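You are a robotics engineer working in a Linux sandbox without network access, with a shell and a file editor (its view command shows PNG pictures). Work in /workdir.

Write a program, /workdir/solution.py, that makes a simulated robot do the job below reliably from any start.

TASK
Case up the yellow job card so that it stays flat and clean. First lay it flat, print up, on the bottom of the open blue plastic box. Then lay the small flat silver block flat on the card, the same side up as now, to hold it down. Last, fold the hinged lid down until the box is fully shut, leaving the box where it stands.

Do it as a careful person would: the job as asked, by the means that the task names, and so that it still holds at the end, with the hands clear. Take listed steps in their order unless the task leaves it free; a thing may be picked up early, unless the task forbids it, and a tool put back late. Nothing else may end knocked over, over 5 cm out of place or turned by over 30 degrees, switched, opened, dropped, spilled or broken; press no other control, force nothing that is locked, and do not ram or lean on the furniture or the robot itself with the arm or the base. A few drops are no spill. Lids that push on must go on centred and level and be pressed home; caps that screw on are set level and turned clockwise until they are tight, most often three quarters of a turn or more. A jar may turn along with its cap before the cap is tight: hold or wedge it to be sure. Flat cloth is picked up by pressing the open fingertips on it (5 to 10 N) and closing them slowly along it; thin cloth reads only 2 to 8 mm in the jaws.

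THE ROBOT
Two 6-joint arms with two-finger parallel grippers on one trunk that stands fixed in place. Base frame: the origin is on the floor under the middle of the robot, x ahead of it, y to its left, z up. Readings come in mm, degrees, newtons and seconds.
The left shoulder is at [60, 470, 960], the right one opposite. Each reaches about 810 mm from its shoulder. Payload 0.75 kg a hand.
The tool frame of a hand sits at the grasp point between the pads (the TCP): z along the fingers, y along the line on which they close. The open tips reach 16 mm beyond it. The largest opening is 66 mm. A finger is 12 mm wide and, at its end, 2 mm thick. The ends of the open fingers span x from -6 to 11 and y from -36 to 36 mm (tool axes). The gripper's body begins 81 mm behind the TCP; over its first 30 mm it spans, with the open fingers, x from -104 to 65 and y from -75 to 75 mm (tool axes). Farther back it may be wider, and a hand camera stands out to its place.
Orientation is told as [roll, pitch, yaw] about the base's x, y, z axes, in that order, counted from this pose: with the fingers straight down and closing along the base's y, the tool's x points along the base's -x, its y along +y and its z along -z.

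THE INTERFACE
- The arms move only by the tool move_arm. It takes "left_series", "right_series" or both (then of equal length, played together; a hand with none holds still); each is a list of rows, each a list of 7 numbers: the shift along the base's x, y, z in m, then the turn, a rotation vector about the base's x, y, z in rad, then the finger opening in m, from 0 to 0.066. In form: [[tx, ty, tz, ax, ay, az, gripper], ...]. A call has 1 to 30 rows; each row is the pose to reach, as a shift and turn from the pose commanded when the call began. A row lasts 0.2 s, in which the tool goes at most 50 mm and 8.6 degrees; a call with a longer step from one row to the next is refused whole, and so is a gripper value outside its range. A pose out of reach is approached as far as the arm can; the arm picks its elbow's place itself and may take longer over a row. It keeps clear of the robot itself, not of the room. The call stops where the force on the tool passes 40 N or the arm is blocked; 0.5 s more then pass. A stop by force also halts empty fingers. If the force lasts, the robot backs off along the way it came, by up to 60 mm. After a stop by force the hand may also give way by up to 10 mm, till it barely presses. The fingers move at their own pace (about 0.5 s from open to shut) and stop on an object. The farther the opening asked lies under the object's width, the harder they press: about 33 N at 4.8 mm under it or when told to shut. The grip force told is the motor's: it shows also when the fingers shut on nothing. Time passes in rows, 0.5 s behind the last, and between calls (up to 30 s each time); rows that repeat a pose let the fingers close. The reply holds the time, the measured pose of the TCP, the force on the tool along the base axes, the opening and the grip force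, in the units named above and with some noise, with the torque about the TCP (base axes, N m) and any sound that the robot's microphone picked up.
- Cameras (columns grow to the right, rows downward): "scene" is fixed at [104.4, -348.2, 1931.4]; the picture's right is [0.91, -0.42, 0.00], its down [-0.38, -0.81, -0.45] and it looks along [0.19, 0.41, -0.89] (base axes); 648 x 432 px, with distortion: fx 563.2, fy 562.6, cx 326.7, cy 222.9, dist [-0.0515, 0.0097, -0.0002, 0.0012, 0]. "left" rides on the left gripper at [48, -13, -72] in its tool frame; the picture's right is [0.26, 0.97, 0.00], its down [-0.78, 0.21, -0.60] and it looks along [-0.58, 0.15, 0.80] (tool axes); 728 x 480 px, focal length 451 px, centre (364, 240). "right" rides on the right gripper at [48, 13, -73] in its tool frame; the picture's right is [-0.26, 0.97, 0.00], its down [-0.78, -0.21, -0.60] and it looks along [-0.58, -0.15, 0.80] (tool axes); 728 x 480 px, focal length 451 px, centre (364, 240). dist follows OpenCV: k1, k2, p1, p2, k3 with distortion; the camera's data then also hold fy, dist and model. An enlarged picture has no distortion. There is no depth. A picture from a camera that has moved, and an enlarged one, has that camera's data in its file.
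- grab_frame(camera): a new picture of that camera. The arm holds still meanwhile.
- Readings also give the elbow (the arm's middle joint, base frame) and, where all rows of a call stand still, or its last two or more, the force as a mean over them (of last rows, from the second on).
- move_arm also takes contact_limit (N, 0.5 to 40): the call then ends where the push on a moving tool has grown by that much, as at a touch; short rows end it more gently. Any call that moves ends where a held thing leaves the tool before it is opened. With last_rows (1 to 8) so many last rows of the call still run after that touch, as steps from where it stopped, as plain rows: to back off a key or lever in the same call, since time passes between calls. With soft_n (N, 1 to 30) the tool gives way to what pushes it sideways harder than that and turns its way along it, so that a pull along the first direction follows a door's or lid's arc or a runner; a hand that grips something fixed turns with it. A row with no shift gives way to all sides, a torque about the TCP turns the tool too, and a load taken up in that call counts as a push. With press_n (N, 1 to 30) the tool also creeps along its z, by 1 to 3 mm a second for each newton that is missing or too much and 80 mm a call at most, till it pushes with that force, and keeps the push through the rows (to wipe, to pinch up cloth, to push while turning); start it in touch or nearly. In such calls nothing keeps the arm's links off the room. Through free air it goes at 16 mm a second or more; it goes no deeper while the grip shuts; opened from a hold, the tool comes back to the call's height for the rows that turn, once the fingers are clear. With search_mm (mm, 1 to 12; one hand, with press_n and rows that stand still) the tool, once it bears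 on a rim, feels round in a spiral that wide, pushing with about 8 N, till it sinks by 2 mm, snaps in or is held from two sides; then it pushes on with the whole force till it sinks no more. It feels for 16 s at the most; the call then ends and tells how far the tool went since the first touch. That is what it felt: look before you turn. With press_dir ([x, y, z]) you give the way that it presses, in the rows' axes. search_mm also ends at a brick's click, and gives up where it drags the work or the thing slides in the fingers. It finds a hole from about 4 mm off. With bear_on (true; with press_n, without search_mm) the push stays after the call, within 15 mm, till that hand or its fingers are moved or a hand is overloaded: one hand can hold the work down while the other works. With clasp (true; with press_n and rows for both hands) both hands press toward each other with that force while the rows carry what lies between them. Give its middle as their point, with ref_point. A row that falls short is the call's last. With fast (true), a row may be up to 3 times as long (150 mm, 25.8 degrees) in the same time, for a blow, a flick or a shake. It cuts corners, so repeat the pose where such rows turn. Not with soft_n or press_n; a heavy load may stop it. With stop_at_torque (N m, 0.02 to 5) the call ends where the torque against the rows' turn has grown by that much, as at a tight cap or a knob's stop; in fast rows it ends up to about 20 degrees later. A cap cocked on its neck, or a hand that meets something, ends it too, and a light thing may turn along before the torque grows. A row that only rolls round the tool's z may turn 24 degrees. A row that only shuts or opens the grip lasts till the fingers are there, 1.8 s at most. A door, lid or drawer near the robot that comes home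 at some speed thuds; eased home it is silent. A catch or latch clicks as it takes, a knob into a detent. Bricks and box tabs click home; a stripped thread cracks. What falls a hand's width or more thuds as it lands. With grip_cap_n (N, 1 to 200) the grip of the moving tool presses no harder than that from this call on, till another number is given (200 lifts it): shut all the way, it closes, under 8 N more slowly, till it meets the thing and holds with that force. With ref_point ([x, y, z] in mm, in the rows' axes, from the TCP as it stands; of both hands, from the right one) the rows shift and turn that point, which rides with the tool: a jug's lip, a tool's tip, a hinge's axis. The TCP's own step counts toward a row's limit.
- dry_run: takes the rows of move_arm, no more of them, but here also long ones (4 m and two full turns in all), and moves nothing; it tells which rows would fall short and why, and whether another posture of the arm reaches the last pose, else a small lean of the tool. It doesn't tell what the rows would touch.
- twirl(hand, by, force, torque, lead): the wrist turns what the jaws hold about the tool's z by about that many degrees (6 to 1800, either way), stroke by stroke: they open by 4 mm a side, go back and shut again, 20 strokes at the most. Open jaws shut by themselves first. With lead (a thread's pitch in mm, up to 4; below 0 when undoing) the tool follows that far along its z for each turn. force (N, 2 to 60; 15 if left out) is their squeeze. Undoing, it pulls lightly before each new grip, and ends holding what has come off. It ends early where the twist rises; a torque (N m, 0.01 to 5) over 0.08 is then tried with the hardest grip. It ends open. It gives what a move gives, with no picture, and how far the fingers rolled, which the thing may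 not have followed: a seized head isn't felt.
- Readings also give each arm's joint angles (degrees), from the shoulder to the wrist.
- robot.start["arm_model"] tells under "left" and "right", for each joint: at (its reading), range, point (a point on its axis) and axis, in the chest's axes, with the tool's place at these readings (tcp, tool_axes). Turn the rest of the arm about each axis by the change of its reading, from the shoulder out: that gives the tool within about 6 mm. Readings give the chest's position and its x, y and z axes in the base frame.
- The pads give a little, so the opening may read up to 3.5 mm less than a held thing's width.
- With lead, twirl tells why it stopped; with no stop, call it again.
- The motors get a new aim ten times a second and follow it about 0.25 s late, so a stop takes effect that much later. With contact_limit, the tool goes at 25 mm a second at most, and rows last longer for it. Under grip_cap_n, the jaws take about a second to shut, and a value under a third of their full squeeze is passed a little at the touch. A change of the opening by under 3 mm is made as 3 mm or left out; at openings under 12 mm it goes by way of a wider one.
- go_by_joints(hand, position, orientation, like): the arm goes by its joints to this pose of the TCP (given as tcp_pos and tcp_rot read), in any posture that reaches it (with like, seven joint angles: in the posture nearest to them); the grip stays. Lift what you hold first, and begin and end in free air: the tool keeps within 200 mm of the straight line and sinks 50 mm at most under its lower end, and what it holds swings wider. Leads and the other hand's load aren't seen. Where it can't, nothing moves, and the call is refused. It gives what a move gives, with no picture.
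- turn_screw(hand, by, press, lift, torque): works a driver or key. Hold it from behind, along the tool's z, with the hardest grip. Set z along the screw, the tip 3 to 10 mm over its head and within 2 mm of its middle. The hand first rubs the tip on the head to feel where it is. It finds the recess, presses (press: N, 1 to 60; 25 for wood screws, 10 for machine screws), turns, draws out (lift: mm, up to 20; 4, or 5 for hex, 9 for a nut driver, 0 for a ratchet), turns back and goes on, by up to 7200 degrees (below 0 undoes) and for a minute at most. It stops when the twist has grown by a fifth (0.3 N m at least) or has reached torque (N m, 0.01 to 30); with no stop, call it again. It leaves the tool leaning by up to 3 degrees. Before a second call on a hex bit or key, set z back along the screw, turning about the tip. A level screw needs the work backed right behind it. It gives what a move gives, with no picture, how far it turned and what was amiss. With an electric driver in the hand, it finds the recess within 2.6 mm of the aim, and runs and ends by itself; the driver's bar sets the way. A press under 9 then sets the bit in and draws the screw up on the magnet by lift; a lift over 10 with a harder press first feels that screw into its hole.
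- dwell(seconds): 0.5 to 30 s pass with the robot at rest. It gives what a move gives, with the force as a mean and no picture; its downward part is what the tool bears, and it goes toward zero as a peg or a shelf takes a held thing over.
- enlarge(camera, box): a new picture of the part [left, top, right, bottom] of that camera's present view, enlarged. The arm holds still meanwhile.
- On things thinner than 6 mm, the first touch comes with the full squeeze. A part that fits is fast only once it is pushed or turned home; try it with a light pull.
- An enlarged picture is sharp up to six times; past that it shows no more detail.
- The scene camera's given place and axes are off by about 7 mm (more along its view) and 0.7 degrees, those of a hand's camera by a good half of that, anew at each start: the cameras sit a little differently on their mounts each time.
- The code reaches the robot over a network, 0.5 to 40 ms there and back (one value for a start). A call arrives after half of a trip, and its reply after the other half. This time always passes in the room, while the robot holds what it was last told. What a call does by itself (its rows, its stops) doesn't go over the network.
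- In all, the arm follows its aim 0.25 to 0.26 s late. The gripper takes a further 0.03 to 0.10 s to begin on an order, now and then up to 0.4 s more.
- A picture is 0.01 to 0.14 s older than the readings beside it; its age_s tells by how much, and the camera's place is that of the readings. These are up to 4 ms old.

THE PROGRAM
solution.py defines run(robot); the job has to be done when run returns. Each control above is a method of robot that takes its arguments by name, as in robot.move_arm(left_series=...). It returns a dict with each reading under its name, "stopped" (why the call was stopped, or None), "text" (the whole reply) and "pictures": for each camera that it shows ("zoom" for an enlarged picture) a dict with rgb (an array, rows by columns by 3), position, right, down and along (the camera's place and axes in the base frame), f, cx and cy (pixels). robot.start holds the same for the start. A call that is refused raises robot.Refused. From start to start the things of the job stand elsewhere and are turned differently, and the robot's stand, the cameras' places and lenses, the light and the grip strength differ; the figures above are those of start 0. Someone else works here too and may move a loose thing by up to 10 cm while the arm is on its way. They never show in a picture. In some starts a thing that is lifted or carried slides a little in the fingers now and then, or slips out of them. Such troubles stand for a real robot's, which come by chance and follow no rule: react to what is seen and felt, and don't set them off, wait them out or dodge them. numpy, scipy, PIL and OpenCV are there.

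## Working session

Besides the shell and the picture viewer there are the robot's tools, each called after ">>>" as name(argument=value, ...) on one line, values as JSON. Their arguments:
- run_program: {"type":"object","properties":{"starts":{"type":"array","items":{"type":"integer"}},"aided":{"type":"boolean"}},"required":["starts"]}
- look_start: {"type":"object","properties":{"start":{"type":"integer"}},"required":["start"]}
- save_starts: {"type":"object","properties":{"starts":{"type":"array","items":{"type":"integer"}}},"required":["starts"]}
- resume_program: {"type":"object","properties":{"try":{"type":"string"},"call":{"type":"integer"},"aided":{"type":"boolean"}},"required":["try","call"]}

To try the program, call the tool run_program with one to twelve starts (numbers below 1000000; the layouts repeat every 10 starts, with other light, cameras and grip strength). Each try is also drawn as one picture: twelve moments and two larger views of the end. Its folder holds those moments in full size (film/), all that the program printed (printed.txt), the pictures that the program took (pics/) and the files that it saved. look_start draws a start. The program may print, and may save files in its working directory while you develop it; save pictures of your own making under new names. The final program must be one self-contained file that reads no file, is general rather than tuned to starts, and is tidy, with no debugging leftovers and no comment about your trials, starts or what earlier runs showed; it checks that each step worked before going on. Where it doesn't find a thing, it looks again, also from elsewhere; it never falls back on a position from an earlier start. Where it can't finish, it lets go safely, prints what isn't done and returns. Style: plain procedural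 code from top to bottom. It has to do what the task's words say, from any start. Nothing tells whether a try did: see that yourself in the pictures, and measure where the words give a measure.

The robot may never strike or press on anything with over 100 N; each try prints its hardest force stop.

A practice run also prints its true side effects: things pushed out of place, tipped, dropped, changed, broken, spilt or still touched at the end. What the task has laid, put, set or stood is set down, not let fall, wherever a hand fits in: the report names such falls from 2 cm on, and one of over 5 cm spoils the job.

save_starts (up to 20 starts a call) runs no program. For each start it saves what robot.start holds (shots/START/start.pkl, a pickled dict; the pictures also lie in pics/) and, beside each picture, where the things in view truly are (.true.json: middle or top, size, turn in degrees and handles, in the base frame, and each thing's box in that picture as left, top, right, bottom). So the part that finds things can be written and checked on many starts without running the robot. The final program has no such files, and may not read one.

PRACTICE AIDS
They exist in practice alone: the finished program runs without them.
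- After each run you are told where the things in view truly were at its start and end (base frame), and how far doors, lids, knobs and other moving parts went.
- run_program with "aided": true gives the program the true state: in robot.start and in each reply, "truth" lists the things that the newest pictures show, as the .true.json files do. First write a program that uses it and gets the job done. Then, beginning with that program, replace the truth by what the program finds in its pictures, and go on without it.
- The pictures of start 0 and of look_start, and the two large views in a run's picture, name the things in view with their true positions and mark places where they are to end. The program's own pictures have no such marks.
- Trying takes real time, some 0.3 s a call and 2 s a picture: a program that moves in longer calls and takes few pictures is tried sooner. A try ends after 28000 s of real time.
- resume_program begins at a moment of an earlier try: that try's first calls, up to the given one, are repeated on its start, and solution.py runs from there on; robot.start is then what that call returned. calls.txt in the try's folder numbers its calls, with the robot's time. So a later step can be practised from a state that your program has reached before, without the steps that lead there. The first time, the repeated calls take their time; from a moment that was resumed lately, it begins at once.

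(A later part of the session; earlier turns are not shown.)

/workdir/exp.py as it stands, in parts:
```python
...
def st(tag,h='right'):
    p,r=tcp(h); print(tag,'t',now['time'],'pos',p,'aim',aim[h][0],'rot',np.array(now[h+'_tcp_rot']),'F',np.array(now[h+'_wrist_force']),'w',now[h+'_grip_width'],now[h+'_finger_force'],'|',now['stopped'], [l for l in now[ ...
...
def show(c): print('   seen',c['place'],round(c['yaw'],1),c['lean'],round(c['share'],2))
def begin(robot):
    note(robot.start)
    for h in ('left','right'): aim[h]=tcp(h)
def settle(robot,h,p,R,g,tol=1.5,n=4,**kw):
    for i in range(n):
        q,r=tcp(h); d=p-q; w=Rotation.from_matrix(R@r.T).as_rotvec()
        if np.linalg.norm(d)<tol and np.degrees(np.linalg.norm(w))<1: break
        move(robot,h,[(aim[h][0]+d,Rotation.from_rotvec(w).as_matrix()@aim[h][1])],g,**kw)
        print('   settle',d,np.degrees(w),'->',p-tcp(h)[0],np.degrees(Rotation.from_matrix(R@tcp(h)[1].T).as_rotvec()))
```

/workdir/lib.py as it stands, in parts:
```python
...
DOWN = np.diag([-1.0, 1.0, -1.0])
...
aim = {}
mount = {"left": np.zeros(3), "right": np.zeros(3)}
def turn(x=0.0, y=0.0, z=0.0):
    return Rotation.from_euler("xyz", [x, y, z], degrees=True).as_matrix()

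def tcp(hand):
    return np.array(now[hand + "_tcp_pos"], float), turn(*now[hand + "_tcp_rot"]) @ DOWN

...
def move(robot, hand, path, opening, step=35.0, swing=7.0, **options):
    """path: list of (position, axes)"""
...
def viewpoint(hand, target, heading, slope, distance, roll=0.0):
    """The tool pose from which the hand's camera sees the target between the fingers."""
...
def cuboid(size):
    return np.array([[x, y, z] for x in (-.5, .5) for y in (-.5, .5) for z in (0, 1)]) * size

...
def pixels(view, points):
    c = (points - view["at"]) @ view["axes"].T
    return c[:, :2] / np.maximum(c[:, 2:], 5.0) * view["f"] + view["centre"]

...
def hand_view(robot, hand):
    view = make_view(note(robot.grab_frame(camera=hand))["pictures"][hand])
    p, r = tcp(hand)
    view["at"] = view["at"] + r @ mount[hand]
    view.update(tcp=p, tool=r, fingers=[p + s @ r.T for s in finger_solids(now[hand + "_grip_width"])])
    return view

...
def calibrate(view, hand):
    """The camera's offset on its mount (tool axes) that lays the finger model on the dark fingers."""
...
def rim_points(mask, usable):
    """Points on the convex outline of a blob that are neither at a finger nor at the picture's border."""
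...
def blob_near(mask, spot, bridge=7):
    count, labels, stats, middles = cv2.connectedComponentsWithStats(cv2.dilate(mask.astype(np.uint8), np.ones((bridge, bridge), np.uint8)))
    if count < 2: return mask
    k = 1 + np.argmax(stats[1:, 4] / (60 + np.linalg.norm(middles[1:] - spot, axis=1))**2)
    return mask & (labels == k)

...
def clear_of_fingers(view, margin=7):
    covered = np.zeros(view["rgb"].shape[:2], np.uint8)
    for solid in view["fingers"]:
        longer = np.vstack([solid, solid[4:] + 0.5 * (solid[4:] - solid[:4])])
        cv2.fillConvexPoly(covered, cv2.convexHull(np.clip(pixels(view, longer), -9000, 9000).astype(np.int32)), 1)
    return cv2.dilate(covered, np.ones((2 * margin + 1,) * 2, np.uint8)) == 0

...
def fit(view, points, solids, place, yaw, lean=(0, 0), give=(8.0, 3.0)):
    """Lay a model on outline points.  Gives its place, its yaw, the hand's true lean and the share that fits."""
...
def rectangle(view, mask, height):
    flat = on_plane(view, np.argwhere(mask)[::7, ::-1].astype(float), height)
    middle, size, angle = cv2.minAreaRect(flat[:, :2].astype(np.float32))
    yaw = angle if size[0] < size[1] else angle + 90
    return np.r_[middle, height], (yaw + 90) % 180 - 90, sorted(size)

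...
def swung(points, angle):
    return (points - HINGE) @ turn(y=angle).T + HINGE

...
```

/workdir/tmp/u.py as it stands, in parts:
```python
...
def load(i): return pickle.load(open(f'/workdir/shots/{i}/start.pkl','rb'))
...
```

```bash
cd /workdir && cat exp.py && echo ------- && cat e1.py && echo ------- && cat e2.py && echo ------- && cat e4.py && echo ---- && cat tmp/u.py tmp/kin.py tmp/clear.py tmp/mont.py
```

```text
np.set_printoptions(precision=1,suppress=True,linewidth=200)
def st(tag,h='right'):
    p,r=tcp(h); print(tag,'t',now['time'],'pos',p,'aim',aim[h][0],'rot',np.array(now[h+'_tcp_rot']),'F',np.array(now[h+'_wrist_force']),'w',now[h+'_grip_width'],now[h+'_finger_force'],'|',now['stopped'], [l for l in now['text'].split('\n') if not l.startswith(('left','right','chest','time'))])
def tr(robot,name='job card'):
    r=robot.grab_frame(camera='scene')
    for x in r['truth']:
        if x['name']==name and 'centre' in x: print('   TRUE',{k:v for k,v in x.items() if k in('centre','yaw','tilt','foot_top_z','now','size')}); return x
def zoom(robot,X,s):
    p=robot.grab_frame(camera='scene')['pictures']['scene']
    c=np.array([p['right'],p['down'],p['along']])@(np.array(X)-p['position'])
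    u=p['cx']+p['f']*c[0]/c[2]; v=p['cy']+p['f']*c[1]/c[2]
    note(robot.enlarge(camera='scene',box=[max(0,int(u-s*1.5)),max(0,int(v-s)),min(648,int(u+s*1.5)),min(432,int(v+s))]))
def show(c): print('   seen',c['place'],round(c['yaw'],1),c['lean'],round(c['share'],2))
def begin(robot):
    note(robot.start)
    for h in ('left','right'): aim[h]=tcp(h)
def settle(robot,h,p,R,g,tol=1.5,n=4,**kw):
    for i in range(n):
        q,r=tcp(h); d=p-q; w=Rotation.from_matrix(R@r.T).as_rotvec()
        if np.linalg.norm(d)<tol and np.degrees(np.linalg.norm(w))<1: break
        move(robot,h,[(aim[h][0]+d,Rotation.from_rotvec(w).as_matrix()@aim[h][1])],g,**kw)
        print('   settle',d,np.degrees(w),'->',p-tcp(h)[0],np.degrees(Rotation.from_matrix(R@tcp(h)[1].T).as_rotvec()))
-------
def run(robot):
    begin(robot); h='right'
    c=np.array(tr(robot)['centre']); c[2]=900; edge=c[1]-230
    move(robot,h,[(c+[-50,0,140],DOWN)],66)
    v=hand_view(robot,h); mount[h],q=calibrate(v,h); v['at']+=v['tool']@mount[h]
    k=see_card(v,c); show(k)
    R=turn(*k['lean']).T@DOWN
    move(robot,h,[(k['place']+[-10,15,60],R)],44)
    k=see_card(hand_view(robot,h),k['place']); show(k); st('above')
    R=turn(*k['lean']).T@DOWN
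    move(robot,h,[(k['place']+[3,15,28],R)],44); st('near')
    p=aim[h][0]
    move(robot,h,[(p,R)]*4,44,press_n=5); st('press')
    hand_view(robot,h)
    move(robot,h,[(aim[h][0]+[0,-100,0],R)],44,step=12,press_n=5); st('drag'); tr(robot)
    move(robot,h,[(aim[h][0]+[0,-50,0],turn(z=20)@R)],44,step=12,spin=4,press_n=5); st('drag+turn'); tr(robot)
    move(robot,h,[(aim[h][0]+[0,-52,0],R)],44,step=12,spin=4,press_n=5); st('drag+turn'); tr(robot)
    hand_view(robot,h)
    move(robot,h,[(aim[h][0]+[0,0,60],R),(aim[h][0]+[-20,-20,90],R)],44); st('up'); tr(robot)
    move(robot,h,[aim[h]],66)
    k=see_card(hand_view(robot,h),k['place']+[0,-200,0]); show(k)
-------
def run(robot):
    begin(robot); h='right'
    mount[h]=np.array([-.1,-1.1,3.9])
    c=np.array([440,-421,900.])
    R=turn(90)@DOWN
    move(robot,h,[(c+[-15,-60,120],turn(45)@DOWN),(c+[-15,-110,45],R)],66); st('stand')
    k=see_card(hand_view(robot,h),c); show(k)
    E=turn(*k['lean']); Y=turn(z=k['yaw']); R=E.T@Y@turn(90)@DOWN
    p=k['place']+Y@[-15,-63.5-35,3]
    move(robot,h,[(p,R)],66); settle(robot,h,p,R,66); st('level')
    k2=see_card(hand_view(robot,h),k['place']); show(k2)
    p=k['place']+Y@[-15,-63.5+6,3]
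    move(robot,h,[(aim[h][0]+p-tcp(h)[0],aim[h][1])],40,step=15); settle(robot,h,p,R,40); st('in')
    k2=see_card(hand_view(robot,h),k['place']); show(k2)
    move(robot,h,[aim[h]]*4,0); st('shut'); tr(robot)
    hand_view(robot,h); zoom(robot,c+[0,-60,0],45)
    move(robot,h,[(aim[h][0]+[0,0,40],aim[h][1])],0,step=12); st('lift'); tr(robot)
    hand_view(robot,h)
    move(robot,h,[(aim[h][0]+[0,120,60],turn(-25)@aim[h][1])],0,step=20); st('tilt'); tr(robot)
    hand_view(robot,h); zoom(robot,c+[0,60,80],60)
-------
def run(robot):
    begin(robot); h='right'
    mount[h]=np.array([-.1,-1.1,3.9]); b=np.array([460,20,900.])
    p,r=viewpoint('left',b+[20,0,25],-80,65,320,-130)
    move(robot,'left',[(p,r)],66); v=hand_view(robot,'left'); mount['left'],q=calibrate(v,'left'); print(mount,q)
    c=np.array([440,-421,900.])
    R=turn(90)@DOWN
    move(robot,h,[(c+[-15,-60,120],turn(45)@DOWN),(c+[-15,-110,45],R)],66); st('stand')
    k=see_card(hand_view(robot,h),c); show(k)
    E=turn(*k['lean']); Y=turn(z=k['yaw']); G=turn(z=-12)@turn(90)@DOWN; R=E.T@Y@G
    g=k['place']+Y@[-12,-63.5+6,3]; p=g-R[:,2]*42
    move(robot,h,[(p,R)],66); settle(robot,h,p,R,66,2.5); st('level')
    move(robot,h,[(aim[h][0]+g-tcp(h)[0],aim[h][1])],66,step=15); settle(robot,h,g,R,66); st('in')
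    move(robot,h,[aim[h]]*4,0); st('shut'); tr(robot)
    th=28; R1=E.T@turn(-th)@G
    hover=b+[-2,78,4+55]+turn(-th)@[-12,-121,0]
    move(robot,h,[(aim[h][0]+[0,0,25],aim[h][1]),(np.r_[g[:2]+[0,20],hover[2]],turn(-14)@R),(hover+[0,-190,10],R1),(hover,R1)],0,step=25); st('hover'); tr(robot)
    def watch(al):
        v=hand_view(robot,'left'); B=see_box(v,b,0); w=seen_from(v,B)
        K=see_card_in(w,np.array([0,20,tcp(h)[0][2]-900-25]),al)
        print('   box',B['place'],round(B['yaw'],1),round(B['share'],2),'card',K['origin']+b,Rotation.from_matrix(K['axes']).as_euler('xyz',degrees=True),round(K['share'],2)); tr(robot)
        return K
    K=watch(th)
    grip=np.array([-12,-57.5,.7])
    off=tcp(h)[0]-(K['origin']+K['axes']@grip+b); Ec=K['axes']@G@tcp(h)[1].T; print('off',off,np.degrees(Rotation.from_matrix(Ec).as_rotvec()))
    R1=turn(-th)@G; u0,vf=-2,79
    def goto(p,R,w,tol=2):
        P,Q=p+b+off,Ec.T@R
        move(robot,h,[(aim[h][0]+P-tcp(h)[0],spin(between(tcp(h)[1],Q))@aim[h][1])],w,step=8,swing=4); settle(robot,h,P,Q,w,tol,2); st('wp')
    goto(np.array([u0,vf,4+14])+turn(-th)@[-12,-121,.7],R1,0); watch(th)
    goto(np.array([u0,vf,4+4])+turn(-th)@[-12,-121,.7],R1,0); watch(th)
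    move(robot,h,[aim[h]]*3,14); watch(25)
    R2=turn(y=-14)@turn(x=18)@turn(z=-8)@DOWN
    for s,al,d,w in ((.3,20,21,26),(.6,14,19,44),(1,8.5,14,66)):
        R=spin(between(R1,R2)*s)@R1
        C=np.array([u0-12,vf-127*np.cos(np.radians(al)),4+127*np.sin(np.radians(al))])
        p=C-R@[3,-w/2-.08*d,16-d]; goto(p,R,w); watch(al)
    goto(p+[0,-11,0],R,66); watch(0)
    move(robot,h,[(aim[h][0]-R[:,2]*70,aim[h][1])],66,step=15); watch(0)
----
import pickle,cv2,numpy as np,json
def load(i): return pickle.load(open(f'/workdir/shots/{i}/start.pkl','rb'))
def KD(p):
    K=np.array([[p['f'],0,p['cx']],[0,p.get('fy',p['f']),p['cy']],[0,0,1.]])
    return K,np.array(p.get('dist',np.zeros(5)),float)
def RW(p): return np.array([p['right'],p['down'],p['along']],float)
def proj(p,X):
    K,D=KD(p); X=np.asarray(X,float).reshape(-1,3)
    C=(X-np.array(p['position']))@RW(p).T
    return cv2.projectPoints(C,np.zeros(3),np.zeros(3),K,D)[0].reshape(-1,2)
def rays(p,uv):
    K,D=KD(p); n=cv2.undistortPoints(np.asarray(uv,float).reshape(-1,1,2),K,D).reshape(-1,2)
    return np.c_[n,np.ones(len(n))]@RW(p)
def onz(p,uv,z):
    r=rays(p,uv); o=np.array(p['position'],float)
    return o+r*((z-o[2])/r[:,2])[:,None]
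def ortho(p,z,x0,x1,y0,y1,s=1.0):
    xs=np.arange(x1,x0,-s); ys=np.arange(y1,y0,-s)
    X,Y=np.meshgrid(xs,ys,indexing='ij')
    uv=proj(p,np.c_[X.ravel(),Y.ravel(),np.full(X.size,z)]).reshape(*X.shape,2).astype(np.float32)
    return cv2.remap(p['rgb'],uv[...,0],uv[...,1],cv2.INTER_LINEAR)
import numpy as np
from scipy.spatial.transform import Rotation as Rot
from scipy.optimize import least_squares
R0=np.diag([-1.,1,-1])
def fk(m,q,chest=(0,0,960)):
    R=np.eye(3);t=np.zeros(3);pts=[]
    for i in range(7):
        a=np.array(m['axis'][i]);p=np.array(m['point'][i])
        pts.append(R@p+t+chest)
        if not a.any(): continue
        r=Rot.from_rotvec(a/np.linalg.norm(a)*np.radians(q[i]-m['at'][i])).as_matrix()
        t=t+R@(p-r@p);R=R@r
    return R@np.array(m['tcp'])+t+chest, R@np.array(m['tool_axes']).T, np.array(pts)
def ik(m,p,R,n=30,seed=0):
    rg=np.random.default_rng(seed);lo,hi=np.array(m['range']).T;idx=[0,1,3,4,5,6];sols=[]
    def full(x):
        q=np.zeros(7);q[idx]=x;return q
    def res(x):
        a,b,_=fk(m,full(x));return np.r_[a-p,200*Rot.from_matrix(b@R.T).as_rotvec()]
    for k in range(n):
        s=least_squares(res,rg.uniform(lo[idx],hi[idx]),bounds=(lo[idx],hi[idx]),max_nfev=60)
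        if s.cost<1 and not any(np.abs(s.x-o[idx]).max()<3 for o in sols): sols.append(full(s.x))
    return sols
def rpy(r,p,y): return Rot.from_euler('xyz',[r,p,y],degrees=True).as_matrix()@R0
def track(m,q0,poses):
    idx=[0,1,3,4,5,6]; x=np.array(q0,float)[idx]; out=[]
    for p,R in poses:
        def res(x):
            q=np.zeros(7);q[idx]=x;a,b,_=fk(m,q);return np.r_[a-p,200*Rot.from_matrix(b@R.T).as_rotvec()]
        s=least_squares(res,x,max_nfev=30); x=s.x; out.append(np.r_[x,np.sqrt(2*s.cost)])
    return np.array(out)
def line(a,b,n=10):
    w=Rot.from_matrix(b[1]@a[1].T).as_rotvec()
    return [(a[0]+(b[0]-a[0])*k/n,Rot.from_rotvec(w*k/n).as_matrix()@a[1]) for k in range(1,n+1)]
import sys; sys.path.insert(0,'.'); sys.path.insert(0,'tmp')
from lib import *
from scipy.spatial import cKDTree
np.set_printoptions(precision=0,suppress=True,linewidth=200)
def dense(a,b,r,z):
    t=np.radians(np.linspace(0,90,14)); c=np.c_[a-r+r*np.cos(t),b-r+r*np.sin(t)]
    c=np.vstack([c,np.c_[np.full(30,a),np.linspace(0,b-r,30)],np.c_[np.linspace(0,a-r,20),np.full(20,b)]])
    return np.vstack([np.c_[c*[sx,sy],np.full(len(c),z)] for sx in(1,-1) for sy in(1,-1)])
wall=np.vstack([dense(np.interp(z,[6,43],[63,69.2])-t,np.interp(z,[6,43],[98.5,104.8])-t,24,z) for z in np.arange(6,44,3.7) for t in(0,2.5)])
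lid0=np.vstack([dense(np.interp(z,[45,71],[69.2,65]),np.interp(z,[45,71],[104.8,101]),24,z) for z in np.arange(45,72,4.3)]+[np.array([[x,y,71.] for x in np.arange(-60,61,4) for y in np.arange(-96,97,4)])]+[np.array([[-73,y,z] for y in np.arange(-40,41,4) for z in (45,51.)])])
W=cKDTree(wall)
def boxp(x0,x1,y0,y1,z0,z1): return np.array(np.meshgrid(*[np.linspace(a,b,int(abs(b-a)/5)+2) for a,b in((x0,x1),(y0,y1),(z0,z1))])).reshape(3,-1).T
def finger(w,s):
    P=[]
    for z in np.arange(16,-82,-2.):
        f=lambda v:np.interp(-z,[-16,30,45,62,81],v)
        P.append(boxp(f([-1.4,-17,-21,-22,-12]),f([8.1,17,23,29,12]),s*(w/2+f([0,3.8,5,6,6])),s*(w/2+f([1.4,23,27,27,24])),z,z))
    return np.vstack(P)
fixed={'rail':boxp(-20,22,-75,75,-81,-111),'bracket':boxp(-50,-105,-27,27,-100,-145),'body':boxp(-40,35,-35,35,-111,-200)}
def clear(p,R,w,ang=105,side=-1):
    L=cKDTree(swung(lid0,ang)); out=[]
    for n,P in {'f-':finger(w,-1),'f+':finger(w,1),**fixed,'cam':boxp(38,66,-13*side-12,-13*side+12,-68,-95)}.items():
        Q=P@R.T+p; out.append(f"{n} {W.query(Q)[0].min():.0f}/{L.query(Q)[0].min():.0f}/{Q[:,2].min():.0f}")
    return '  '.join(out)
if __name__=='__main__':
  from u import load; from kin import track,line
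  m=load(5)['arm_model']['right']
  for gyaw,th,R2 in ((-12,27,turn(y=-14)@turn(x=24)@turn(z=-8)@DOWN),(-12,28,turn(y=-18)@turn(x=24)@DOWN)):
    G=turn(z=gyaw)@turn(90)@DOWN; u0,vf=-2,78
    R1=turn(-th)@G; poses=[]
    p=np.array([u0,vf,4])+turn(-th)@[-12,-121,.7]; print('hold',p,clear(p,R1,1.5)); poses.append((p,R1))
    for s,al,d,w in ((0,th-5.5,22,24),(.25,18,21,30),(.5,14,20,40),(.75,10,18,50),(1,6.5,14,56),(1,2,3,56),(1,2,-5,56)):
        R=spin(between(R1,R2)*s)@R1
        C=np.array([u0-12,vf-127*np.cos(np.radians(al)),4+127*np.sin(np.radians(al))])
        p=C-R@[3,-w/2-.08*d,16-d] if d>0 else p+[0,-8,0]
        print(s,al,p,clear(p,R,w)); poses.append((p,R))
    for b in ([460,20,900],[410,-30,900],[410,70,900]):
        t=track(m,[42,32,0,86,82,43,-15],[(p+b,R) for p,R in poses]); print(t[0],t[3],t[-1],round(np.linalg.norm(stretch('right',poses[-1][0]+b,poses[-1][1]))))
import sys,cv2,numpy as np
out=sys.argv[1]; nc=int(sys.argv[2]); W=int(sys.argv[3]); fs=sys.argv[4:]
H=W*2//3
ims=[]
for f in fs:
    i=cv2.imread(f); s=min(W/i.shape[1],H/i.shape[0]); i=cv2.resize(i,None,fx=s,fy=s,interpolation=cv2.INTER_AREA)
    c=np.zeros((H,W,3),np.uint8); c[:i.shape[0],:i.shape[1]]=i[:H,:W]
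    cv2.putText(c,'/'.join(f.split('/')[-3:]).replace('pics/','').replace('.png',''),(3,14),0,.45,(255,255,255),1); ims.append(c)
while len(ims)%nc: ims.append(ims[0]*0)
cv2.imwrite(out,np.vstack([np.hstack(ims[k:k+nc]) for k in range(0,len(ims),nc)]))
```

```bash
cd /workdir && cat tmp/blk.py; cat e3.py; ls runs runs/009_start5; cat runs/009_start5/calls.txt | tail -5; python3 - <<'E'
import json,glob
print(json.dumps(json.load(open(sorted(glob.glob('shots/0/pics/*scene*true.json'))[0])),indent=0)[:6000].replace('\n',' '))
E
```

```text
import sys,pickle,json; sys.path.insert(0,'.')
from lib import *
T=[]
def crop(rgb,u,r):
    c=cv2.getRectSubPix(rgb,(2*r,2*r),(float(u[0]),float(u[1]))); f=cv2.GaussianBlur(c.astype(np.float32),(0,0),.8)+4
    w=np.clip((np.log(f[...,0]/f[...,2])+.2)*230,0,255).astype(np.uint8)
    T.append(np.vstack([cv2.resize(c,(108,108)),cv2.resize(np.dstack([w]*3),(108,108))]))
for i in range(20):
    d=pickle.load(open(f'shots/{i}/start.pkl','rb'))
    for t in json.load(open(f'shots/{i}/pics/000_scene.true.json'))['things']:
        if t['name']=='gauge block': b=t['box']; crop(d['pictures']['scene']['rgb'],((b[0]+b[2])/2,(b[1]+b[3])/2),20)
T=T[:18]
for i in range(20):
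    d=pickle.load(open(f'shots/{i}/start.pkl','rb'))
    for t in json.load(open(f'shots/{i}/pics/000_left.true.json'))['things']:
        if t['name']=='gauge block' and len(T)<28: b=t['box']; crop(d['pictures']['left']['rgb'],((b[0]+b[2])/2,(b[1]+b[3])/2),40)
for run,js in (('008_start5',(5,6,7)),('008_start3',(5,6,7)),('007_start2',(5,9))):
    V,t=pickle.load(open(f'runs/{run}/V.pkl','rb'))
    for j in js: crop(V[j]['rgb'],pixels(V[j],np.array([t['gauge block']['centre']]))[0],100)
while len(T)%12: T.append(T[0]*0)
cv2.imwrite('tmp/a.png',np.vstack([np.hstack(T[k:k+12]) for k in range(0,len(T),12)])[:,:,::-1])
import pickle
def run(robot):
    begin(robot)
    V=[]
    def shot(h,p,R):
        s=move(robot,h,[(np.array(p,float),R@DOWN)],66)
        if s: print('STOP',s)
        v=hand_view(robot,h); v['rgb']=now['pictures'][h]['rgb']; v['hand']=h; V.append(v)
    t={x['name']:x for x in robot.start['truth'] if 'top' in x or x['name']!='lunch box'}
    b=np.array(t['lunch box']['top'])-[0,0,4]; k=np.array(t['gauge block']['centre'])
    move(robot,'right',[(np.array([300,-470,1170.]),DOWN)],66)
    zoom(robot,b+[30,0,50],85); V.append(dict(make_view(now['pictures']['zoom']),hand='scene')) if 'zoom' in now['pictures'] else None
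    def vp(h,*a):
        p,r=viewpoint(h,*a); shot(h,p,r@DOWN)
    c=b+[20,0,25]
    vp('left',c,-80,65,320,-130)
    vp('left',c,-80,50,400,-130)
    vp('left',c,-40,55,380,-90)
    vp('left',c,-10,45,340,0)
    shot('left',k+[-50,0,130],turn(y=-20))
    shot('left',k+[-20,0,60],turn(y=-20))
    shot('left',k+[-10,0,40],turn(y=-20))
    shot('left',np.array([300,470,1170.]),turn())
    print(robot.move_arm(left_series=[[.04*i,0,0,0,0,0,.066] for i in range(1,9)])['text'])
    vp('right',c,80,65,320,130)
    vp('right',c,80,50,400,130)
    vp('right',c,40,55,380,90)
    vp('right',c,10,45,340,0)
    card=np.array(t['job card']['centre'])
    vp('right',card,0,65,260,0)
    vp('right',card+[0,-130,0],0,65,330,0)
    vp('right',card+[0,-130,0],0,70,330,60)
    pickle.dump((V,t),open('V.pkl','wb'))
runs:
002_start5
003_start2
003_start5
003_start8
004_start5
005_start5
006_start5
007_start2
007_start5
008_start3
008_start5
009_start5

runs/009_start5:
calls.txt
film
film.png
pics
printed.txt
solution.py
60 48.8 s grab_frame
61 48.9 s grab_frame
62 50.5 s move_arm
63 50.5 s grab_frame
64 50.6 s grab_frame
{ "time_s": 0.0, "things": [ { "name": "job card", "centre": [ 390.0, -170.0, 901.0 ], "size": [ 127.0, 76.0, 2.0 ], "yaw": -90.0, "tilt": 0, "foot_top_z": [ 900.0, 902.0 ], "box": [ 388, 298, 457, 375 ] }, { "name": "lunch box", "top": [ 410.0, 70.0, 904.0 ], "size": [ 182.0, 110.0 ], "yaw": -90.0 }, { "name": "gauge block", "centre": [ 370.0, 280.0, 904.0 ], "size": [ 35.0, 25.0, 9.0 ], "yaw": 0.0, "tilt": 0, "foot_top_z": [ 900.0, 909.0 ], "box": [ 302, 147, 322, 163 ] }, { "name": "lunch box lid", "centre": [ 522.0, 70.0, 1010.0 ], "handles": [ [ 524.0, 70.0, 1081.0 ] ], "moves": "turns", "axis": [ 0.0, 1.0, 0.0 ], "pivot": [ 481.0, 70.0, 944.0 ], "now": 105.0, "shut_open":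 [ 0.0, 105.0 ], "box": [ 385, 123, 469, 242 ] }, { "name": "lunch box", "centre": [ 410.0, 70.0, 921.0 ], "size": [ 210.0, 138.0, 43.0 ], "yaw": -90.0, "tilt": 0, "foot_top_z": [ 900.0, 943.0 ], "box": [ 324, 168, 426, 276 ] }, { "name": "rubber stamp", "centre": [ 570.0, 250.0, 939.0 ], "size": [ 62.0, 30.0, 78.0 ], "yaw": -90.0, "tilt": 0, "foot_top_z": [ 900.0, 978.0 ], "box": [ 387, 110, 409, 138 ] } ] }
```

View /workdir/start0/pics/000_scene.png

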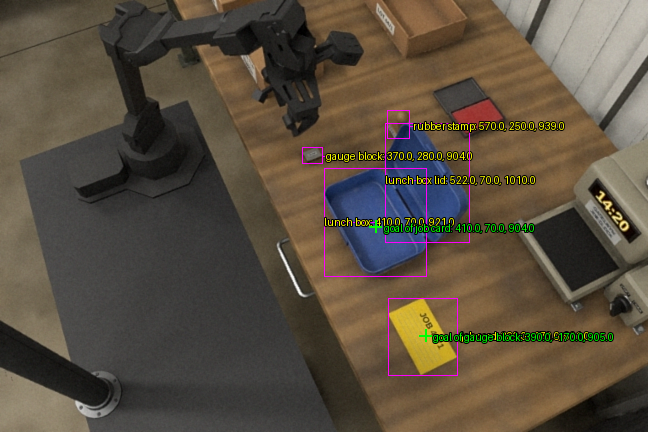

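```bash
cd /workdir && sed -i "s/if t\['name'\]=='gauge block'/if t['name']=='gauge block' and 'box' in t/" tmp/blk.py && python3 tmp/blk.py && echo ok
```

```text
ok
```

View /workdir/tmp/a.png

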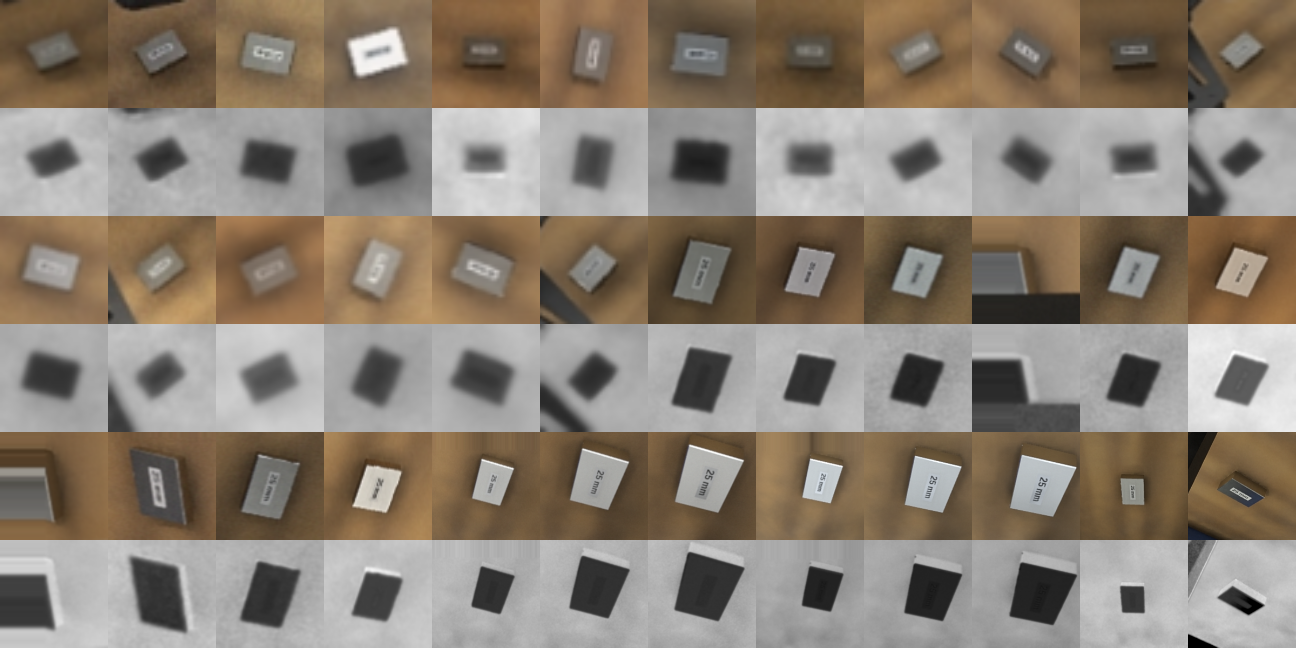

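```bash
cd /workdir
cat > e5.py <<'E'
def lidnow(robot):
    r=robot.grab_frame(camera='scene')
    print('   TRUE',[(x['name'],x.get('centre'),x.get('yaw'),x.get('tilt'),x.get('now')) for x in r['truth'] if x['name'] in('lunch box lid','lunch box','gauge block','job card') and 'centre' in x])
    return {x['name']:x for x in r['truth'] if 'centre' in x}
def run(robot):
    begin(robot); h='right'
    t=lidnow(robot); b=np.array(t['lunch box']['centre']); b[2]=900; k=np.array([420,230,900.])
    move(robot,h,[(aim[h][0]+[0,0,60],aim[h][1]),(np.array([350,-300,1100.]),turn(30)@DOWN)],66)
    h='left'; R=turn(y=-20)@DOWN
    move(robot,h,[(k+[-50,0,130],R)],66)
    v=hand_view(robot,h); mount[h],q=calibrate(v,h); v['at']+=v['tool']@mount[h]; print(mount,q)
    def see(near):
        v=hand_view(robot,h); f=v['rgb']+4; w=np.log(f[...,0]/f[...,2]); free=clear_of_fingers(v,12)
        m=blob_near((w<0.65*np.median(w[free]))&free,pixels(v,near[None]+[0,0,9])[0],3)
        place,yaw,size=rectangle(v,m,near[2]+9)
        K=fit(v,rim_points(m,free)[::2],[cuboid([25,35,.01])],place,yaw); show(K); print(size); return K
    K=see(k)
    R=turn(*K['lean']).T@turn(z=(K['yaw']+180)%180-90)@turn(y=-20)@DOWN
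    move(robot,h,[(K['place']+[-12,0,45],R)],50); K=see(K['place']-[0,0,9])
    p=K['place']+[0,0,-6.5]-R@[8.1,0,16]+[-4,0,0]
    move(robot,h,[(aim[h][0]+p-tcp(h)[0]+[0,0,8],aim[h][1])],50,step=10); settle(robot,h,p,R,50); st('at',h); see(K['place']-[0,0,9])
    move(robot,h,[aim[h]]*4,0); st('shut',h); lidnow(robot)
    R2=turn(z=-45)@R
    move(robot,h,[(aim[h][0]+[0,0,30],aim[h][1]),(p+[-20,-20,110],R),(b+[-30,30,130],R2),(b+[0,0,60],R2)],0); st('over',h); lidnow(robot); hand_view(robot,h)
    move(robot,h,[(b+[0,0,36],R2)],0,step=10); st('low',h); lidnow(robot)
    move(robot,h,[aim[h]]*4,0,press_n=3,press_dir=[0,0,-1]); st('press',h); lidnow(robot); aim[h]=tcp(h)
    move(robot,h,[aim[h]]*3,45); st('open',h); lidnow(robot); hand_view(robot,h)
    move(robot,h,[(aim[h][0]+[0,0,40],aim[h][1]),(aim[h][0]+[-40,40,110],aim[h][1])],45); aim[h]=tcp(h); lidnow(robot); hand_view(robot,h)
    move(robot,h,[viewpoint('left',b+[20,0,50],-60,50,380,-100)],66); hand_view(robot,h)
    h='right'; G=turn(75)@DOWN
    def at(a,y): return b+swung(np.array([71-110,y,58.]),a),turn(y=a)@G
    move(robot,h,[at(105,-160)],66); st('lid0'); lidnow(robot)
    move(robot,h,[at(105,-90)],66,step=15); st('lid1'); lidnow(robot); hand_view(robot,'left')
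    a0=105
    for a in (85,70,55,40,25):
        move(robot,h,[at(x,-90) for x in np.arange(a0-5,a-1,-5)],66); a0=a; st(f'lid {a}'); lidnow(robot); hand_view(robot,'left')
    move(robot,h,[at(25,-150)],66,step=10); st('out'); lidnow(robot); hand_view(robot,'left')
    R=turn(z=45)@turn(y=-30)@DOWN
    move(robot,h,[(aim[h][0]+[0,0,90],turn(45)@DOWN),(b+[-48,0,160],R)],0); st('above'); lidnow(robot)
    move(robot,h,[(b+[-48,0,105],R)],0,step=12); st('near'); lidnow(robot)
    for n in (6,14,22,30):
        move(robot,h,[aim[h]]*5,0,press_n=n,press_dir=[0,0,-1]); st(f'press {n}'); lidnow(robot); hand_view(robot,'left')
    aim[h]=tcp(h)
    move(robot,h,[(aim[h][0]+[0,0,120],aim[h][1])],0); lidnow(robot); hand_view(robot,'left')
E
cat lib.py exp.py e5.py > solution.py
```

```text
(no output)
```

>>> resume_program(try="runs/009_start5", call=64, aided=true)

```text
start 5: the program ran to its end; ended at 105 s after 72 calls; force stops 1, the hardest at 40 N; side effects: gauge block tipped; lunch box tipped; job card tipped; lunch box was pushed out of place; lunch box lid is still touched; lunch box is still touched; picture: runs/010_start5/film.png
truly, at the start (base frame, mm): job card middle [440.0, -220.0, 901.0], turned -90.0 degrees; lunch box top [460.0, 20.0, 904.0], turned -90.0 degrees; gauge block middle [420.0, 230.0, 904.0], turned 0.0 degrees; lunch box lid middle [572.0, 20.0, 1010.0], turned to 105.0 degrees (shut 0.0, open 105.0); parts carton middle [460.0, 520.0, 935.0], turned -88.0 degrees; parts carton middle [460.0, 780.0, 935.0], turned -90.0 degrees
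truly, at the end (base frame, mm): job card middle [555.0, -178.0, 901.0], turned 118.0 degrees; lunch box top [494.0, -60.0, 1110.0], turned 114.0 degrees; gauge block middle [512.0, -70.0, 912.0], turned 33.0 degrees; lunch box lid middle [458.0, 0.0, 1071.0], turned to 13.7 degrees (shut 0.0, open 105.0); lunch box middle [485.0, -48.0, 1102.0], turned 114.0 degrees; rubber stamp middle [620.0, 200.0, 939.0], turned -90.0 degrees; stamps drawer middle [496.0, 50.0, 764.0], slid to 0.0 (shut 0.0, open 368.0); parts carton middle [460.0, 520.0, 935.0], turned -88.0 degrees
truly, parts that move: lunch box lid turns from 0 (shut) to 105 (open) degrees: 105 at the start, 4.4 to 105 on the way, 13.7 at the end; job clock mode dial turns from 0 (shut) to 70 (open) degrees: -0 at the start, -0 to -0 on the way, -0 at the end; stamps drawer slides from 0 (shut) to 368 (open) mm: 0 at the start, 0 to 0 on the way, 0 at the end
t 97.0 pos [ 400.6   16.3 1094.9] aim [ 400.6   16.3 1094.9] rot [  4.8 -36.3  44.4] F [-13.9 -19.1 -13.7] w 25.8 31.7 | stopped in row 5 (right hand): the force on the tool passed its limit at 40 N (the readings are from after the stop); the commanded pose is now the measured one ['stops so far: 1, the hardest at 40 N', 'stopped in row 5 (right hand): the force on the tool passed its limit at 40 N (the readings are from after the stop); the commanded pose is now the measured one']
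   TRUE [('job card', [474.0, 14.0, 973.0], 133.0, 108, None), ('lunch box lid', [432.0, 53.0, 1004.0], None, None, 4.8), ('lunch box', [470.0, 17.0, 1007.0], 122.0, 94, None)]
   REPLY ['stops so far: 1, the hardest at 40 N']
press 6 t 98.5 pos [ 401.1   19.5 1092.8] aim [ 400.6   16.3 1094.9] rot [  5.  -37.7  44.6] F [ 7.9 16.9 17.3] w 25.4 31.8 | None ['stops so far: 1, the hardest at 40 N']
   TRUE [('job card', [477.0, 16.0, 973.0], 135.0, 109, None), ('lunch box lid', [434.0, 55.0, 1002.0], None, None, 5.0), ('lunch box', [472.0, 19.0, 1007.0], 131.0, 95, None)]
   REPLY ['stops so far: 1, the hardest at 40 N']
press 14 t 100.2 pos [ 399.3   19.8 1092.3] aim [ 400.6   16.3 1094.9] rot [  5.5 -39.   44.4] F [ 6.2 14.7 18.5] w 25.2 31.8 | None ['stops so far: 1, the hardest at 40 N']
   TRUE [('job card', [476.0, 16.0, 973.0], 135.0, 110, None), ('lunch box lid', [434.0, 55.0, 1002.0], None, None, 5.1), ('lunch box', [471.0, 19.0, 1008.0], 135.0, 96, None)]
   REPLY ['stops so far: 1, the hardest at 40 N']
press 22 t 101.8 pos [ 394.4   23.1 1090.2] aim [ 400.6   16.3 1094.9] rot [  6.6 -41.1  44. ] F [ 6.3 17.5 26.9] w 24.1 32.1 | None ['stops so far: 1, the hardest at 40 N']
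   TRUE [('job card', [461.0, 29.0, 964.0], 133.0, 131, None), ('lunch box lid', [432.0, 56.0, 1002.0], None, None, 5.7), ('lunch box', [469.0, 18.0, 1009.0], 140.0, 98, None)]
   REPLY ['stops so far: 1, the hardest at 40 N']
press 30 t 103.5 pos [ 398.6   19.6 1057.3] aim [ 400.6   16.3 1094.9] rot [  4.2 -39.9  46.2] F [ 4.2 12.  22.8] w 14.5 32.3 | None ['stops so far: 1, the hardest at 40 N']
   TRUE [('job card', [472.0, -32.0, 964.0], 129.0, 142, None), ('lunch box lid', [463.0, 9.0, 992.0], None, None, 15.9), ('lunch box', [492.0, -38.0, 1027.0], 128.0, 123, None)]
   REPLY ['stops so far: 1, the hardest at 40 N']
   TRUE [('job card', [555.0, -177.0, 901.0], 118.0, 180, None), ('lunch box lid', [458.0, -1.0, 1071.0], None, None, 13.7), ('lunch box', [485.0, -48.0, 1102.0], 114.0, 119, None)]
```

```bash
cd /workdir && cut -c1-330 runs/010_start5/printed.txt | head -60; ls runs/010_start5/pics
```

```text
   TRUE [('job card', [459.0, 42.0, 905.0], -87.0, 0, None), ('gauge block', [420.0, 230.0, 904.0], 0.0, 0, None), ('lunch box lid', [569.0, 18.0, 1010.0], None, None, 105.0), ('lunch box', [458.0, 12.0, 922.0], -87.0, 0, None)]
{'left': array([-5.7, -0.7,  1.8]), 'right': array([0., 0., 0.])} 0.7169488
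   seen [413.5 228.4 915.8] 89.4 [-0.3  0.5] 1.0
[26.273487091064453, 36.79624938964844]
   seen [417.8 228.8 911. ] 89.7 [-0.5  0.2] 1.0
[23.944372177124023, 33.591026306152344]
   settle [-0.1 -0.3 -7. ] [ 0.4 -1.   0.9] -> [-1.9 -2.4  0.6] [0.  0.1 0. ]
   settle [-1.9 -2.4  0.6] [0.  0.1 0. ] -> [0.5 1.5 1.2] [ 0.2  0.2 -0. ]
   settle [0.5 1.5 1.2] [ 0.2  0.2 -0. ] -> [1.4 0.5 1.4] [-0.  -0.1  0. ]
   settle [1.4 0.5 1.4] [-0.  -0.1  0. ] -> [ 1.5 -0.5  1.3] [-0.4 -0.1  0.1]
at t 62.6 pos [414.2 229.2 921. ] aim [419.2 230.3 919.3] rot [  0.7 -20.4  -0.9] F [-9.6  7.9 -2. ] w 50.0 0.0 | None []
   seen [418.6 229.3 910.1] 89.5 [-0.4  0.5] 0.94
[25.762514114379883, 35.048789978027344]
shut t 64.7 pos [414.2 229.3 921. ] aim [419.2 230.3 919.3] rot [  0.8 -20.4  -1.1] F [-6.6  4.9 -0.5] w 23.9 31.8 | None []
   TRUE [('job card', [459.0, 42.0, 905.0], -87.0, 0, None), ('gauge block', [420.0, 230.0, 905.0], 0.0, 0, None), ('lunch box lid', [569.0, 18.0, 1010.0], None, None, 105.0), ('lunch box', [458.0, 12.0, 922.0], -87.0, 0, None)]
over t 68.1 pos [453.1  14.3 955.6] aim [458.  12. 960.] rot [ -0.1 -18.5 -46.2] F [-15.5  17.6  -3.4] w 23.9 32.6 | None []
   TRUE [('job card', [459.0, 42.0, 905.0], -87.0, 0, None), ('gauge block', [458.0, 11.0, 940.0], -45.0, 2, None), ('lunch box lid', [569.0, 18.0, 1010.0], None, None, 105.0), ('lunch box', [458.0, 12.0, 922.0], -87.0, 0, None)]
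low t 69.3 pos [455.7  11.7 936.9] aim [458.  12. 936.] rot [ -0.2 -19.3 -46.2] F [ 2.2 -1.5  5.4] w 23.9 32.0 | None []
   TRUE [('job card', [459.0, 42.0, 905.0], -87.0, 0, None), ('gauge block', [460.0, 8.0, 922.0], -45.0, 1, None), ('lunch box lid', [569.0, 18.0, 1010.0], None, None, 105.0), ('lunch box', [458.0, 12.0, 922.0], -87.0, 0, None)]
press t 70.7 pos [456.   11.3 925.8] aim [458.  12. 936.] rot [ -0.2 -19.4 -46.2] F [ 3.3 -2.9  6.9] w 23.9 31.8 | None []
   TRUE [('job card', [459.0, 42.0, 905.0], -87.0, 0, None), ('gauge block', [460.0, 7.0, 911.0], -45.0, 1, None), ('lunch box lid', [569.0, 18.0, 1010.0], None, None, 105.0), ('lunch box', [458.0, 12.0, 922.0], -87.0, 0, None)]
open t 72.5 pos [455.9  11.3 925.7] aim [456.   11.3 925.8] rot [ -0.2 -19.4 -46.2] F [  9.9 -10.9   3.7] w 44.9 0.0 | None []
   TRUE [('job card', [459.0, 42.0, 905.0], -87.0, 0, None), ('gauge block', [460.0, 7.0, 911.0], -45.0, 0, None), ('lunch box lid', [569.0, 18.0, 1010.0], None, None, 105.0), ('lunch box', [458.0, 12.0, 922.0], -87.0, 0, None)]
   TRUE [('job card', [459.0, 42.0, 905.0], -87.0, 0, None), ('gauge block', [460.0, 7.0, 911.0], -45.0, 0, None), ('lunch box lid', [569.0, 18.0, 1010.0], None, None, 105.0), ('lunch box', [458.0, 12.0, 922.0], -87.0, 0, None)]
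lid0 t 81.6 pos [ 570.6 -150.5 1068.3] aim [ 570.  -148.  1047.9] rot [ -92.3   74.4 -169.4] F [-19.9  -5.8  -1. ] w 65.9 0.0 | None []
   TRUE [('job card', [459.0, 42.0, 905.0], -87.0, 0, None), ('gauge block', [460.0, 7.0, 911.0], -45.0, 0, None), ('lunch box lid', [569.0, 18.0, 1010.0], None, None, 105.0), ('lunch box', [458.0, 12.0, 922.0], -87.0, 0, None)]
lid1 t 83.2 pos [ 567.3  -82.4 1065.4] aim [ 565.4  -79.6 1047.3] rot [ -92.2   74.5 -169.5] F [-28.4 -11.2  -0.9] w 65.9 0.0 | None []
   TRUE [('job card', [459.0, 43.0, 905.0], -87.0, 0, None), ('gauge block', [460.0, 7.0, 911.0], -45.0, 0, None), ('lunch box lid', [569.0, 18.0, 1010.0], None, None, 104.8), ('lunch box', [458.0, 12.0, 922.0], -87.0, 0, None)]
lid 85 t 84.7 pos [ 538.7  -79.  1056.2] aim [ 532.4  -78.  1055.7] rot [ 28.5  85.8 -49.1] F [27.4  9.8 -1.1] w 65.9 0.0 | None []
   TRUE [('job card', [459.0, 43.0, 905.0], -87.0, 0, None), ('gauge block', [460.0, 7.0, 911.0], -46.0, 0, None), ('lunch box lid', [551.0, 17.0, 1018.0], None, None, 90.2), ('lunch box', [457.0, 12.0, 922.0], -87.0, 0, None)]
lid 70 t 85.9 pos [ 509.8  -78.1 1057.1] aim [ 503.6  -78.  1052.8] rot [67.8 72.1 -9.5] F [23.4  7.7 -2.2] w 65.9 0.0 | None []
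   TRUE [('job card', [459.0, 43.0, 905.0], -87.0, 0, None), ('gauge block', [460.0, 7.0, 911.0], -46.0, 0, None), ('lunch box lid', [530.0, 16.0, 1022.0], None, None, 74.5), ('lunch box', [457.0, 12.0, 922.0], -87.0, 0, None)]
lid 55 t 87.2 pos [ 482.3  -79.3 1048.5] aim [ 476.6  -78.  1042.6] rot [72.2 57.  -5.1] F [20.6  7.7 -1.8] w 65.9 0.1 | None []
   TRUE [('job card', [459.0, 43.0, 905.0], -87.0, 0, None), ('gauge block', [460.0, 7.0, 911.0], -45.0, 0, None), ('lunch box lid', [491.0, 14.0, 1012.0], None, None, 43.8), ('lunch box', [457.0, 12.0, 922.0], -87.0, 0, None)]
lid 40 t 88.4 pos [ 456.8  -80.  1031.1] aim [ 453.1  -78.  1025.7] rot [74.  41.6 -3.4] F [17.9  6.6 -3.8] w 65.9 0.0 | None []
   TRUE [('job card', [459.0, 43.0, 905.0], -87.0, 0, None), ('gauge block', [460.0, 7.0, 911.0], -45.0, 0, None), ('lunch box lid', [474.0, 13.0, 999.0], None, None, 28.0), ('lunch box', [457.0, 12.0, 922.0], -87.0, 0, None)]
lid 25 t 89.7 pos [ 437.5  -79.2 1011. ] aim [ 434.8  -78.  1003.3] rot [75.1 26.7 -2.4] F [17.   6.8 -4.5] w 65.9 0.1 | None []
   TRUE [('job card', [459.0, 43.0, 905.0], -87.0, 0, None), ('lunch box lid', [462.0, 13.0, 984.0], None, None, 14.2), ('lunch box', [457.0, 12.0, 922.0], -87.0, 0, None)]
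out t 91.7 pos [ 438.7 -136.9 1013.4] aim [ 434.8 -138.  1003.3] rot [75.3 26.5 -2.7] F [15.6  8.7 -4.1] w 65.9 0.2 | None []
   TRUE [('job card', [431.0, -7.0, 905.0], -74.0, 0, None), ('lunch box lid', [443.0, -35.0, 986.0], None, None, 15.3), ('lunch box', [437.0, -37.0, 922.0], -74.0, 0, None)]
above t 95.4 pos [ 405.8   12.1 1096.2] aim [ 410.   12. 1060.] rot [  3.8 -32.2  44.3] F [-15.3 -17.7  -3.2] w 27.1 31.5 | None []
   TRUE [('job card', [477.0, 17.0, 971.0], 137.0, 104, None), ('lunch box lid', [434.0, 54.0, 1004.0], None, None, 4.4), ('lunch box', [472.0, 20.0, 1006.0], 132.0, 91, None)]
   REPLY ['stops so far: 1, the hardest at 40 N', 'stopped in row 5 (right hand): the force on the tool passed its limit at 40 N (the readings are from after the stop); the commanded pose is now the measured one']
near t 97.0 pos [ 400.6   16.3 1094.9] aim [ 400.6   16.3 1094.9] rot [  4.8 -36.3  44.4] F [-13.9 -19.1 -13.7] w 25.8 31.7 | stopped in row 5 (right hand): the force on the tool passed its limit at 40 N (the readings are from after the stop); the commanded pose is now the measured one ['stops so far: 1, the hardest at 40 N', 's
   TRUE [('job card', [474.0, 14.0, 973.0], 133.0, 108, None), ('lunch box lid', [432.0, 53.0, 1004.0], None, None, 4.8), ('lunch box', [470.0, 17.0, 1007.0], 122.0, 94, None)]
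   REPLY ['stops so far: 1, the hardest at 40 N']
press 6 t 98.5 pos [ 401.1   19.5 1092.8] aim [ 400.6   16.3 1094.9] rot [  5.  -37.7  44.6] F [ 7.9 16.9 17.3] w 25.4 31.8 | None ['stops so far: 1, the hardest at 40 N']
   TRUE [('job card', [477.0, 16.0, 973.0], 135.0, 109, None), ('lunch box lid', [434.0, 55.0, 1002.0], None, None, 5.0), ('lunch box', [472.0, 19.0, 1007.0], 131.0, 95, None)]
   REPLY ['stops so far: 1, the hardest at 40 N']
press 14 t 100.2 pos [ 399.3   19.8 1092.3] aim [ 400.6   16.3 1094.9] rot [  5.5 -39.   44.4] F [ 6.2 14.7 18.5] w 25.2 31.8 | None ['stops so far: 1, the hardest at 40 N']
   TRUE [('job card', [476.0, 16.0, 973.0], 135.0, 110, None), ('lunch box lid', [434.0, 55.0, 1002.0], None, None, 5.1), ('lunch box', [471.0, 19.0, 1008.0], 135.0, 96, None)]
   REPLY ['stops so far: 1, the hardest at 40 N']
press 22 t 101.8 pos [ 394.4   23.1 1090.2] aim [ 400.6   16.3 1094.9] rot [  6.6 -41.1  44. ] F [ 6.3 17.5 26.9] w 24.1 32.1 | None ['stops so far: 1, the hardest at 40 N']
   TRUE [('job card', [461.0, 29.0, 964.0], 133.0, 131, None), ('lunch box lid', [432.0, 56.0, 1002.0], None, None, 5.7), ('lunch box', [469.0, 18.0, 1009.0], 140.0, 98, None)]
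   REPLY ['stops so far: 1, the hardest at 40 N']
press 30 t 103.5 pos [ 398.6   19.6 1057.3] aim [ 400.6   16.3 1094.9] rot [  4.2 -39.9  46.2] F [ 4.2 12.  22.8] w 14.5 32.3 | None ['stops so far: 1, the hardest at 40 N']
   TRUE [('job card', [472.0, -32.0, 964.0], 129.0, 142, None), ('lunch box lid', [463.0, 9.0, 992.0], None, None, 15.9), ('lunch box', [492.0, -38.0, 1027.0], 128.0, 123, None)]
   REPLY ['stops so far: 1, the hardest at 40 N']
   TRUE [('job card', [555.0, -177.0, 901.0], 118.0, 180, None), ('lunch box lid', [458.0, -1.0, 1071.0], None, None, 13.7), ('lunch box', [485.0, -48.0, 1102.0], 114.0, 119, None)]
075_scene.json
075_scene.png
076_scene.json
076_scene.png
080_left.json
080_left.png
081_left.json
081_left.png
083_left.json
083_left.png
090_left.json
090_left.png
092_scene.json
092_scene.png
094_scene.json
094_scene.png
095_left.json
095_left.png
097_scene.json
097_scene.png
099_scene.json
099_scene.png
101_scene.json
101_scene.png
102_left.json
102_left.png
104_scene.json
104_scene.png
105_left.json
105_left.png
107_left.json
107_left.png
110_scene.json
110_scene.png
112_scene.json
112_scene.png
113_left.json
113_left.png
115_scene.json
115_scene.png
116_left.json
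116_left.png
118_scene.json
118_scene.png
119_left.json
119_left.png
121_scene.json
121_scene.png
122_left.json
122_left.png
124_scene.json
124_scene.png
125_left.json
125_left.png
127_scene.json
127_scene.png
128_left.json
128_left.png
130_scene.json
130_scene.png
131_left.json
131_left.png
133_scene.json
133_scene.png
135_scene.json
135_scene.png
137_scene.json
137_scene.png
138_left.json
138_left.png
140_scene.json
140_scene.png
141_left.json
141_left.png
143_scene.json
143_scene.png
144_left.json
144_left.png
146_scene.json
146_scene.png
147_left.json
147_left.png
149_scene.json
149_scene.png
150_left.json
150_left.png
```

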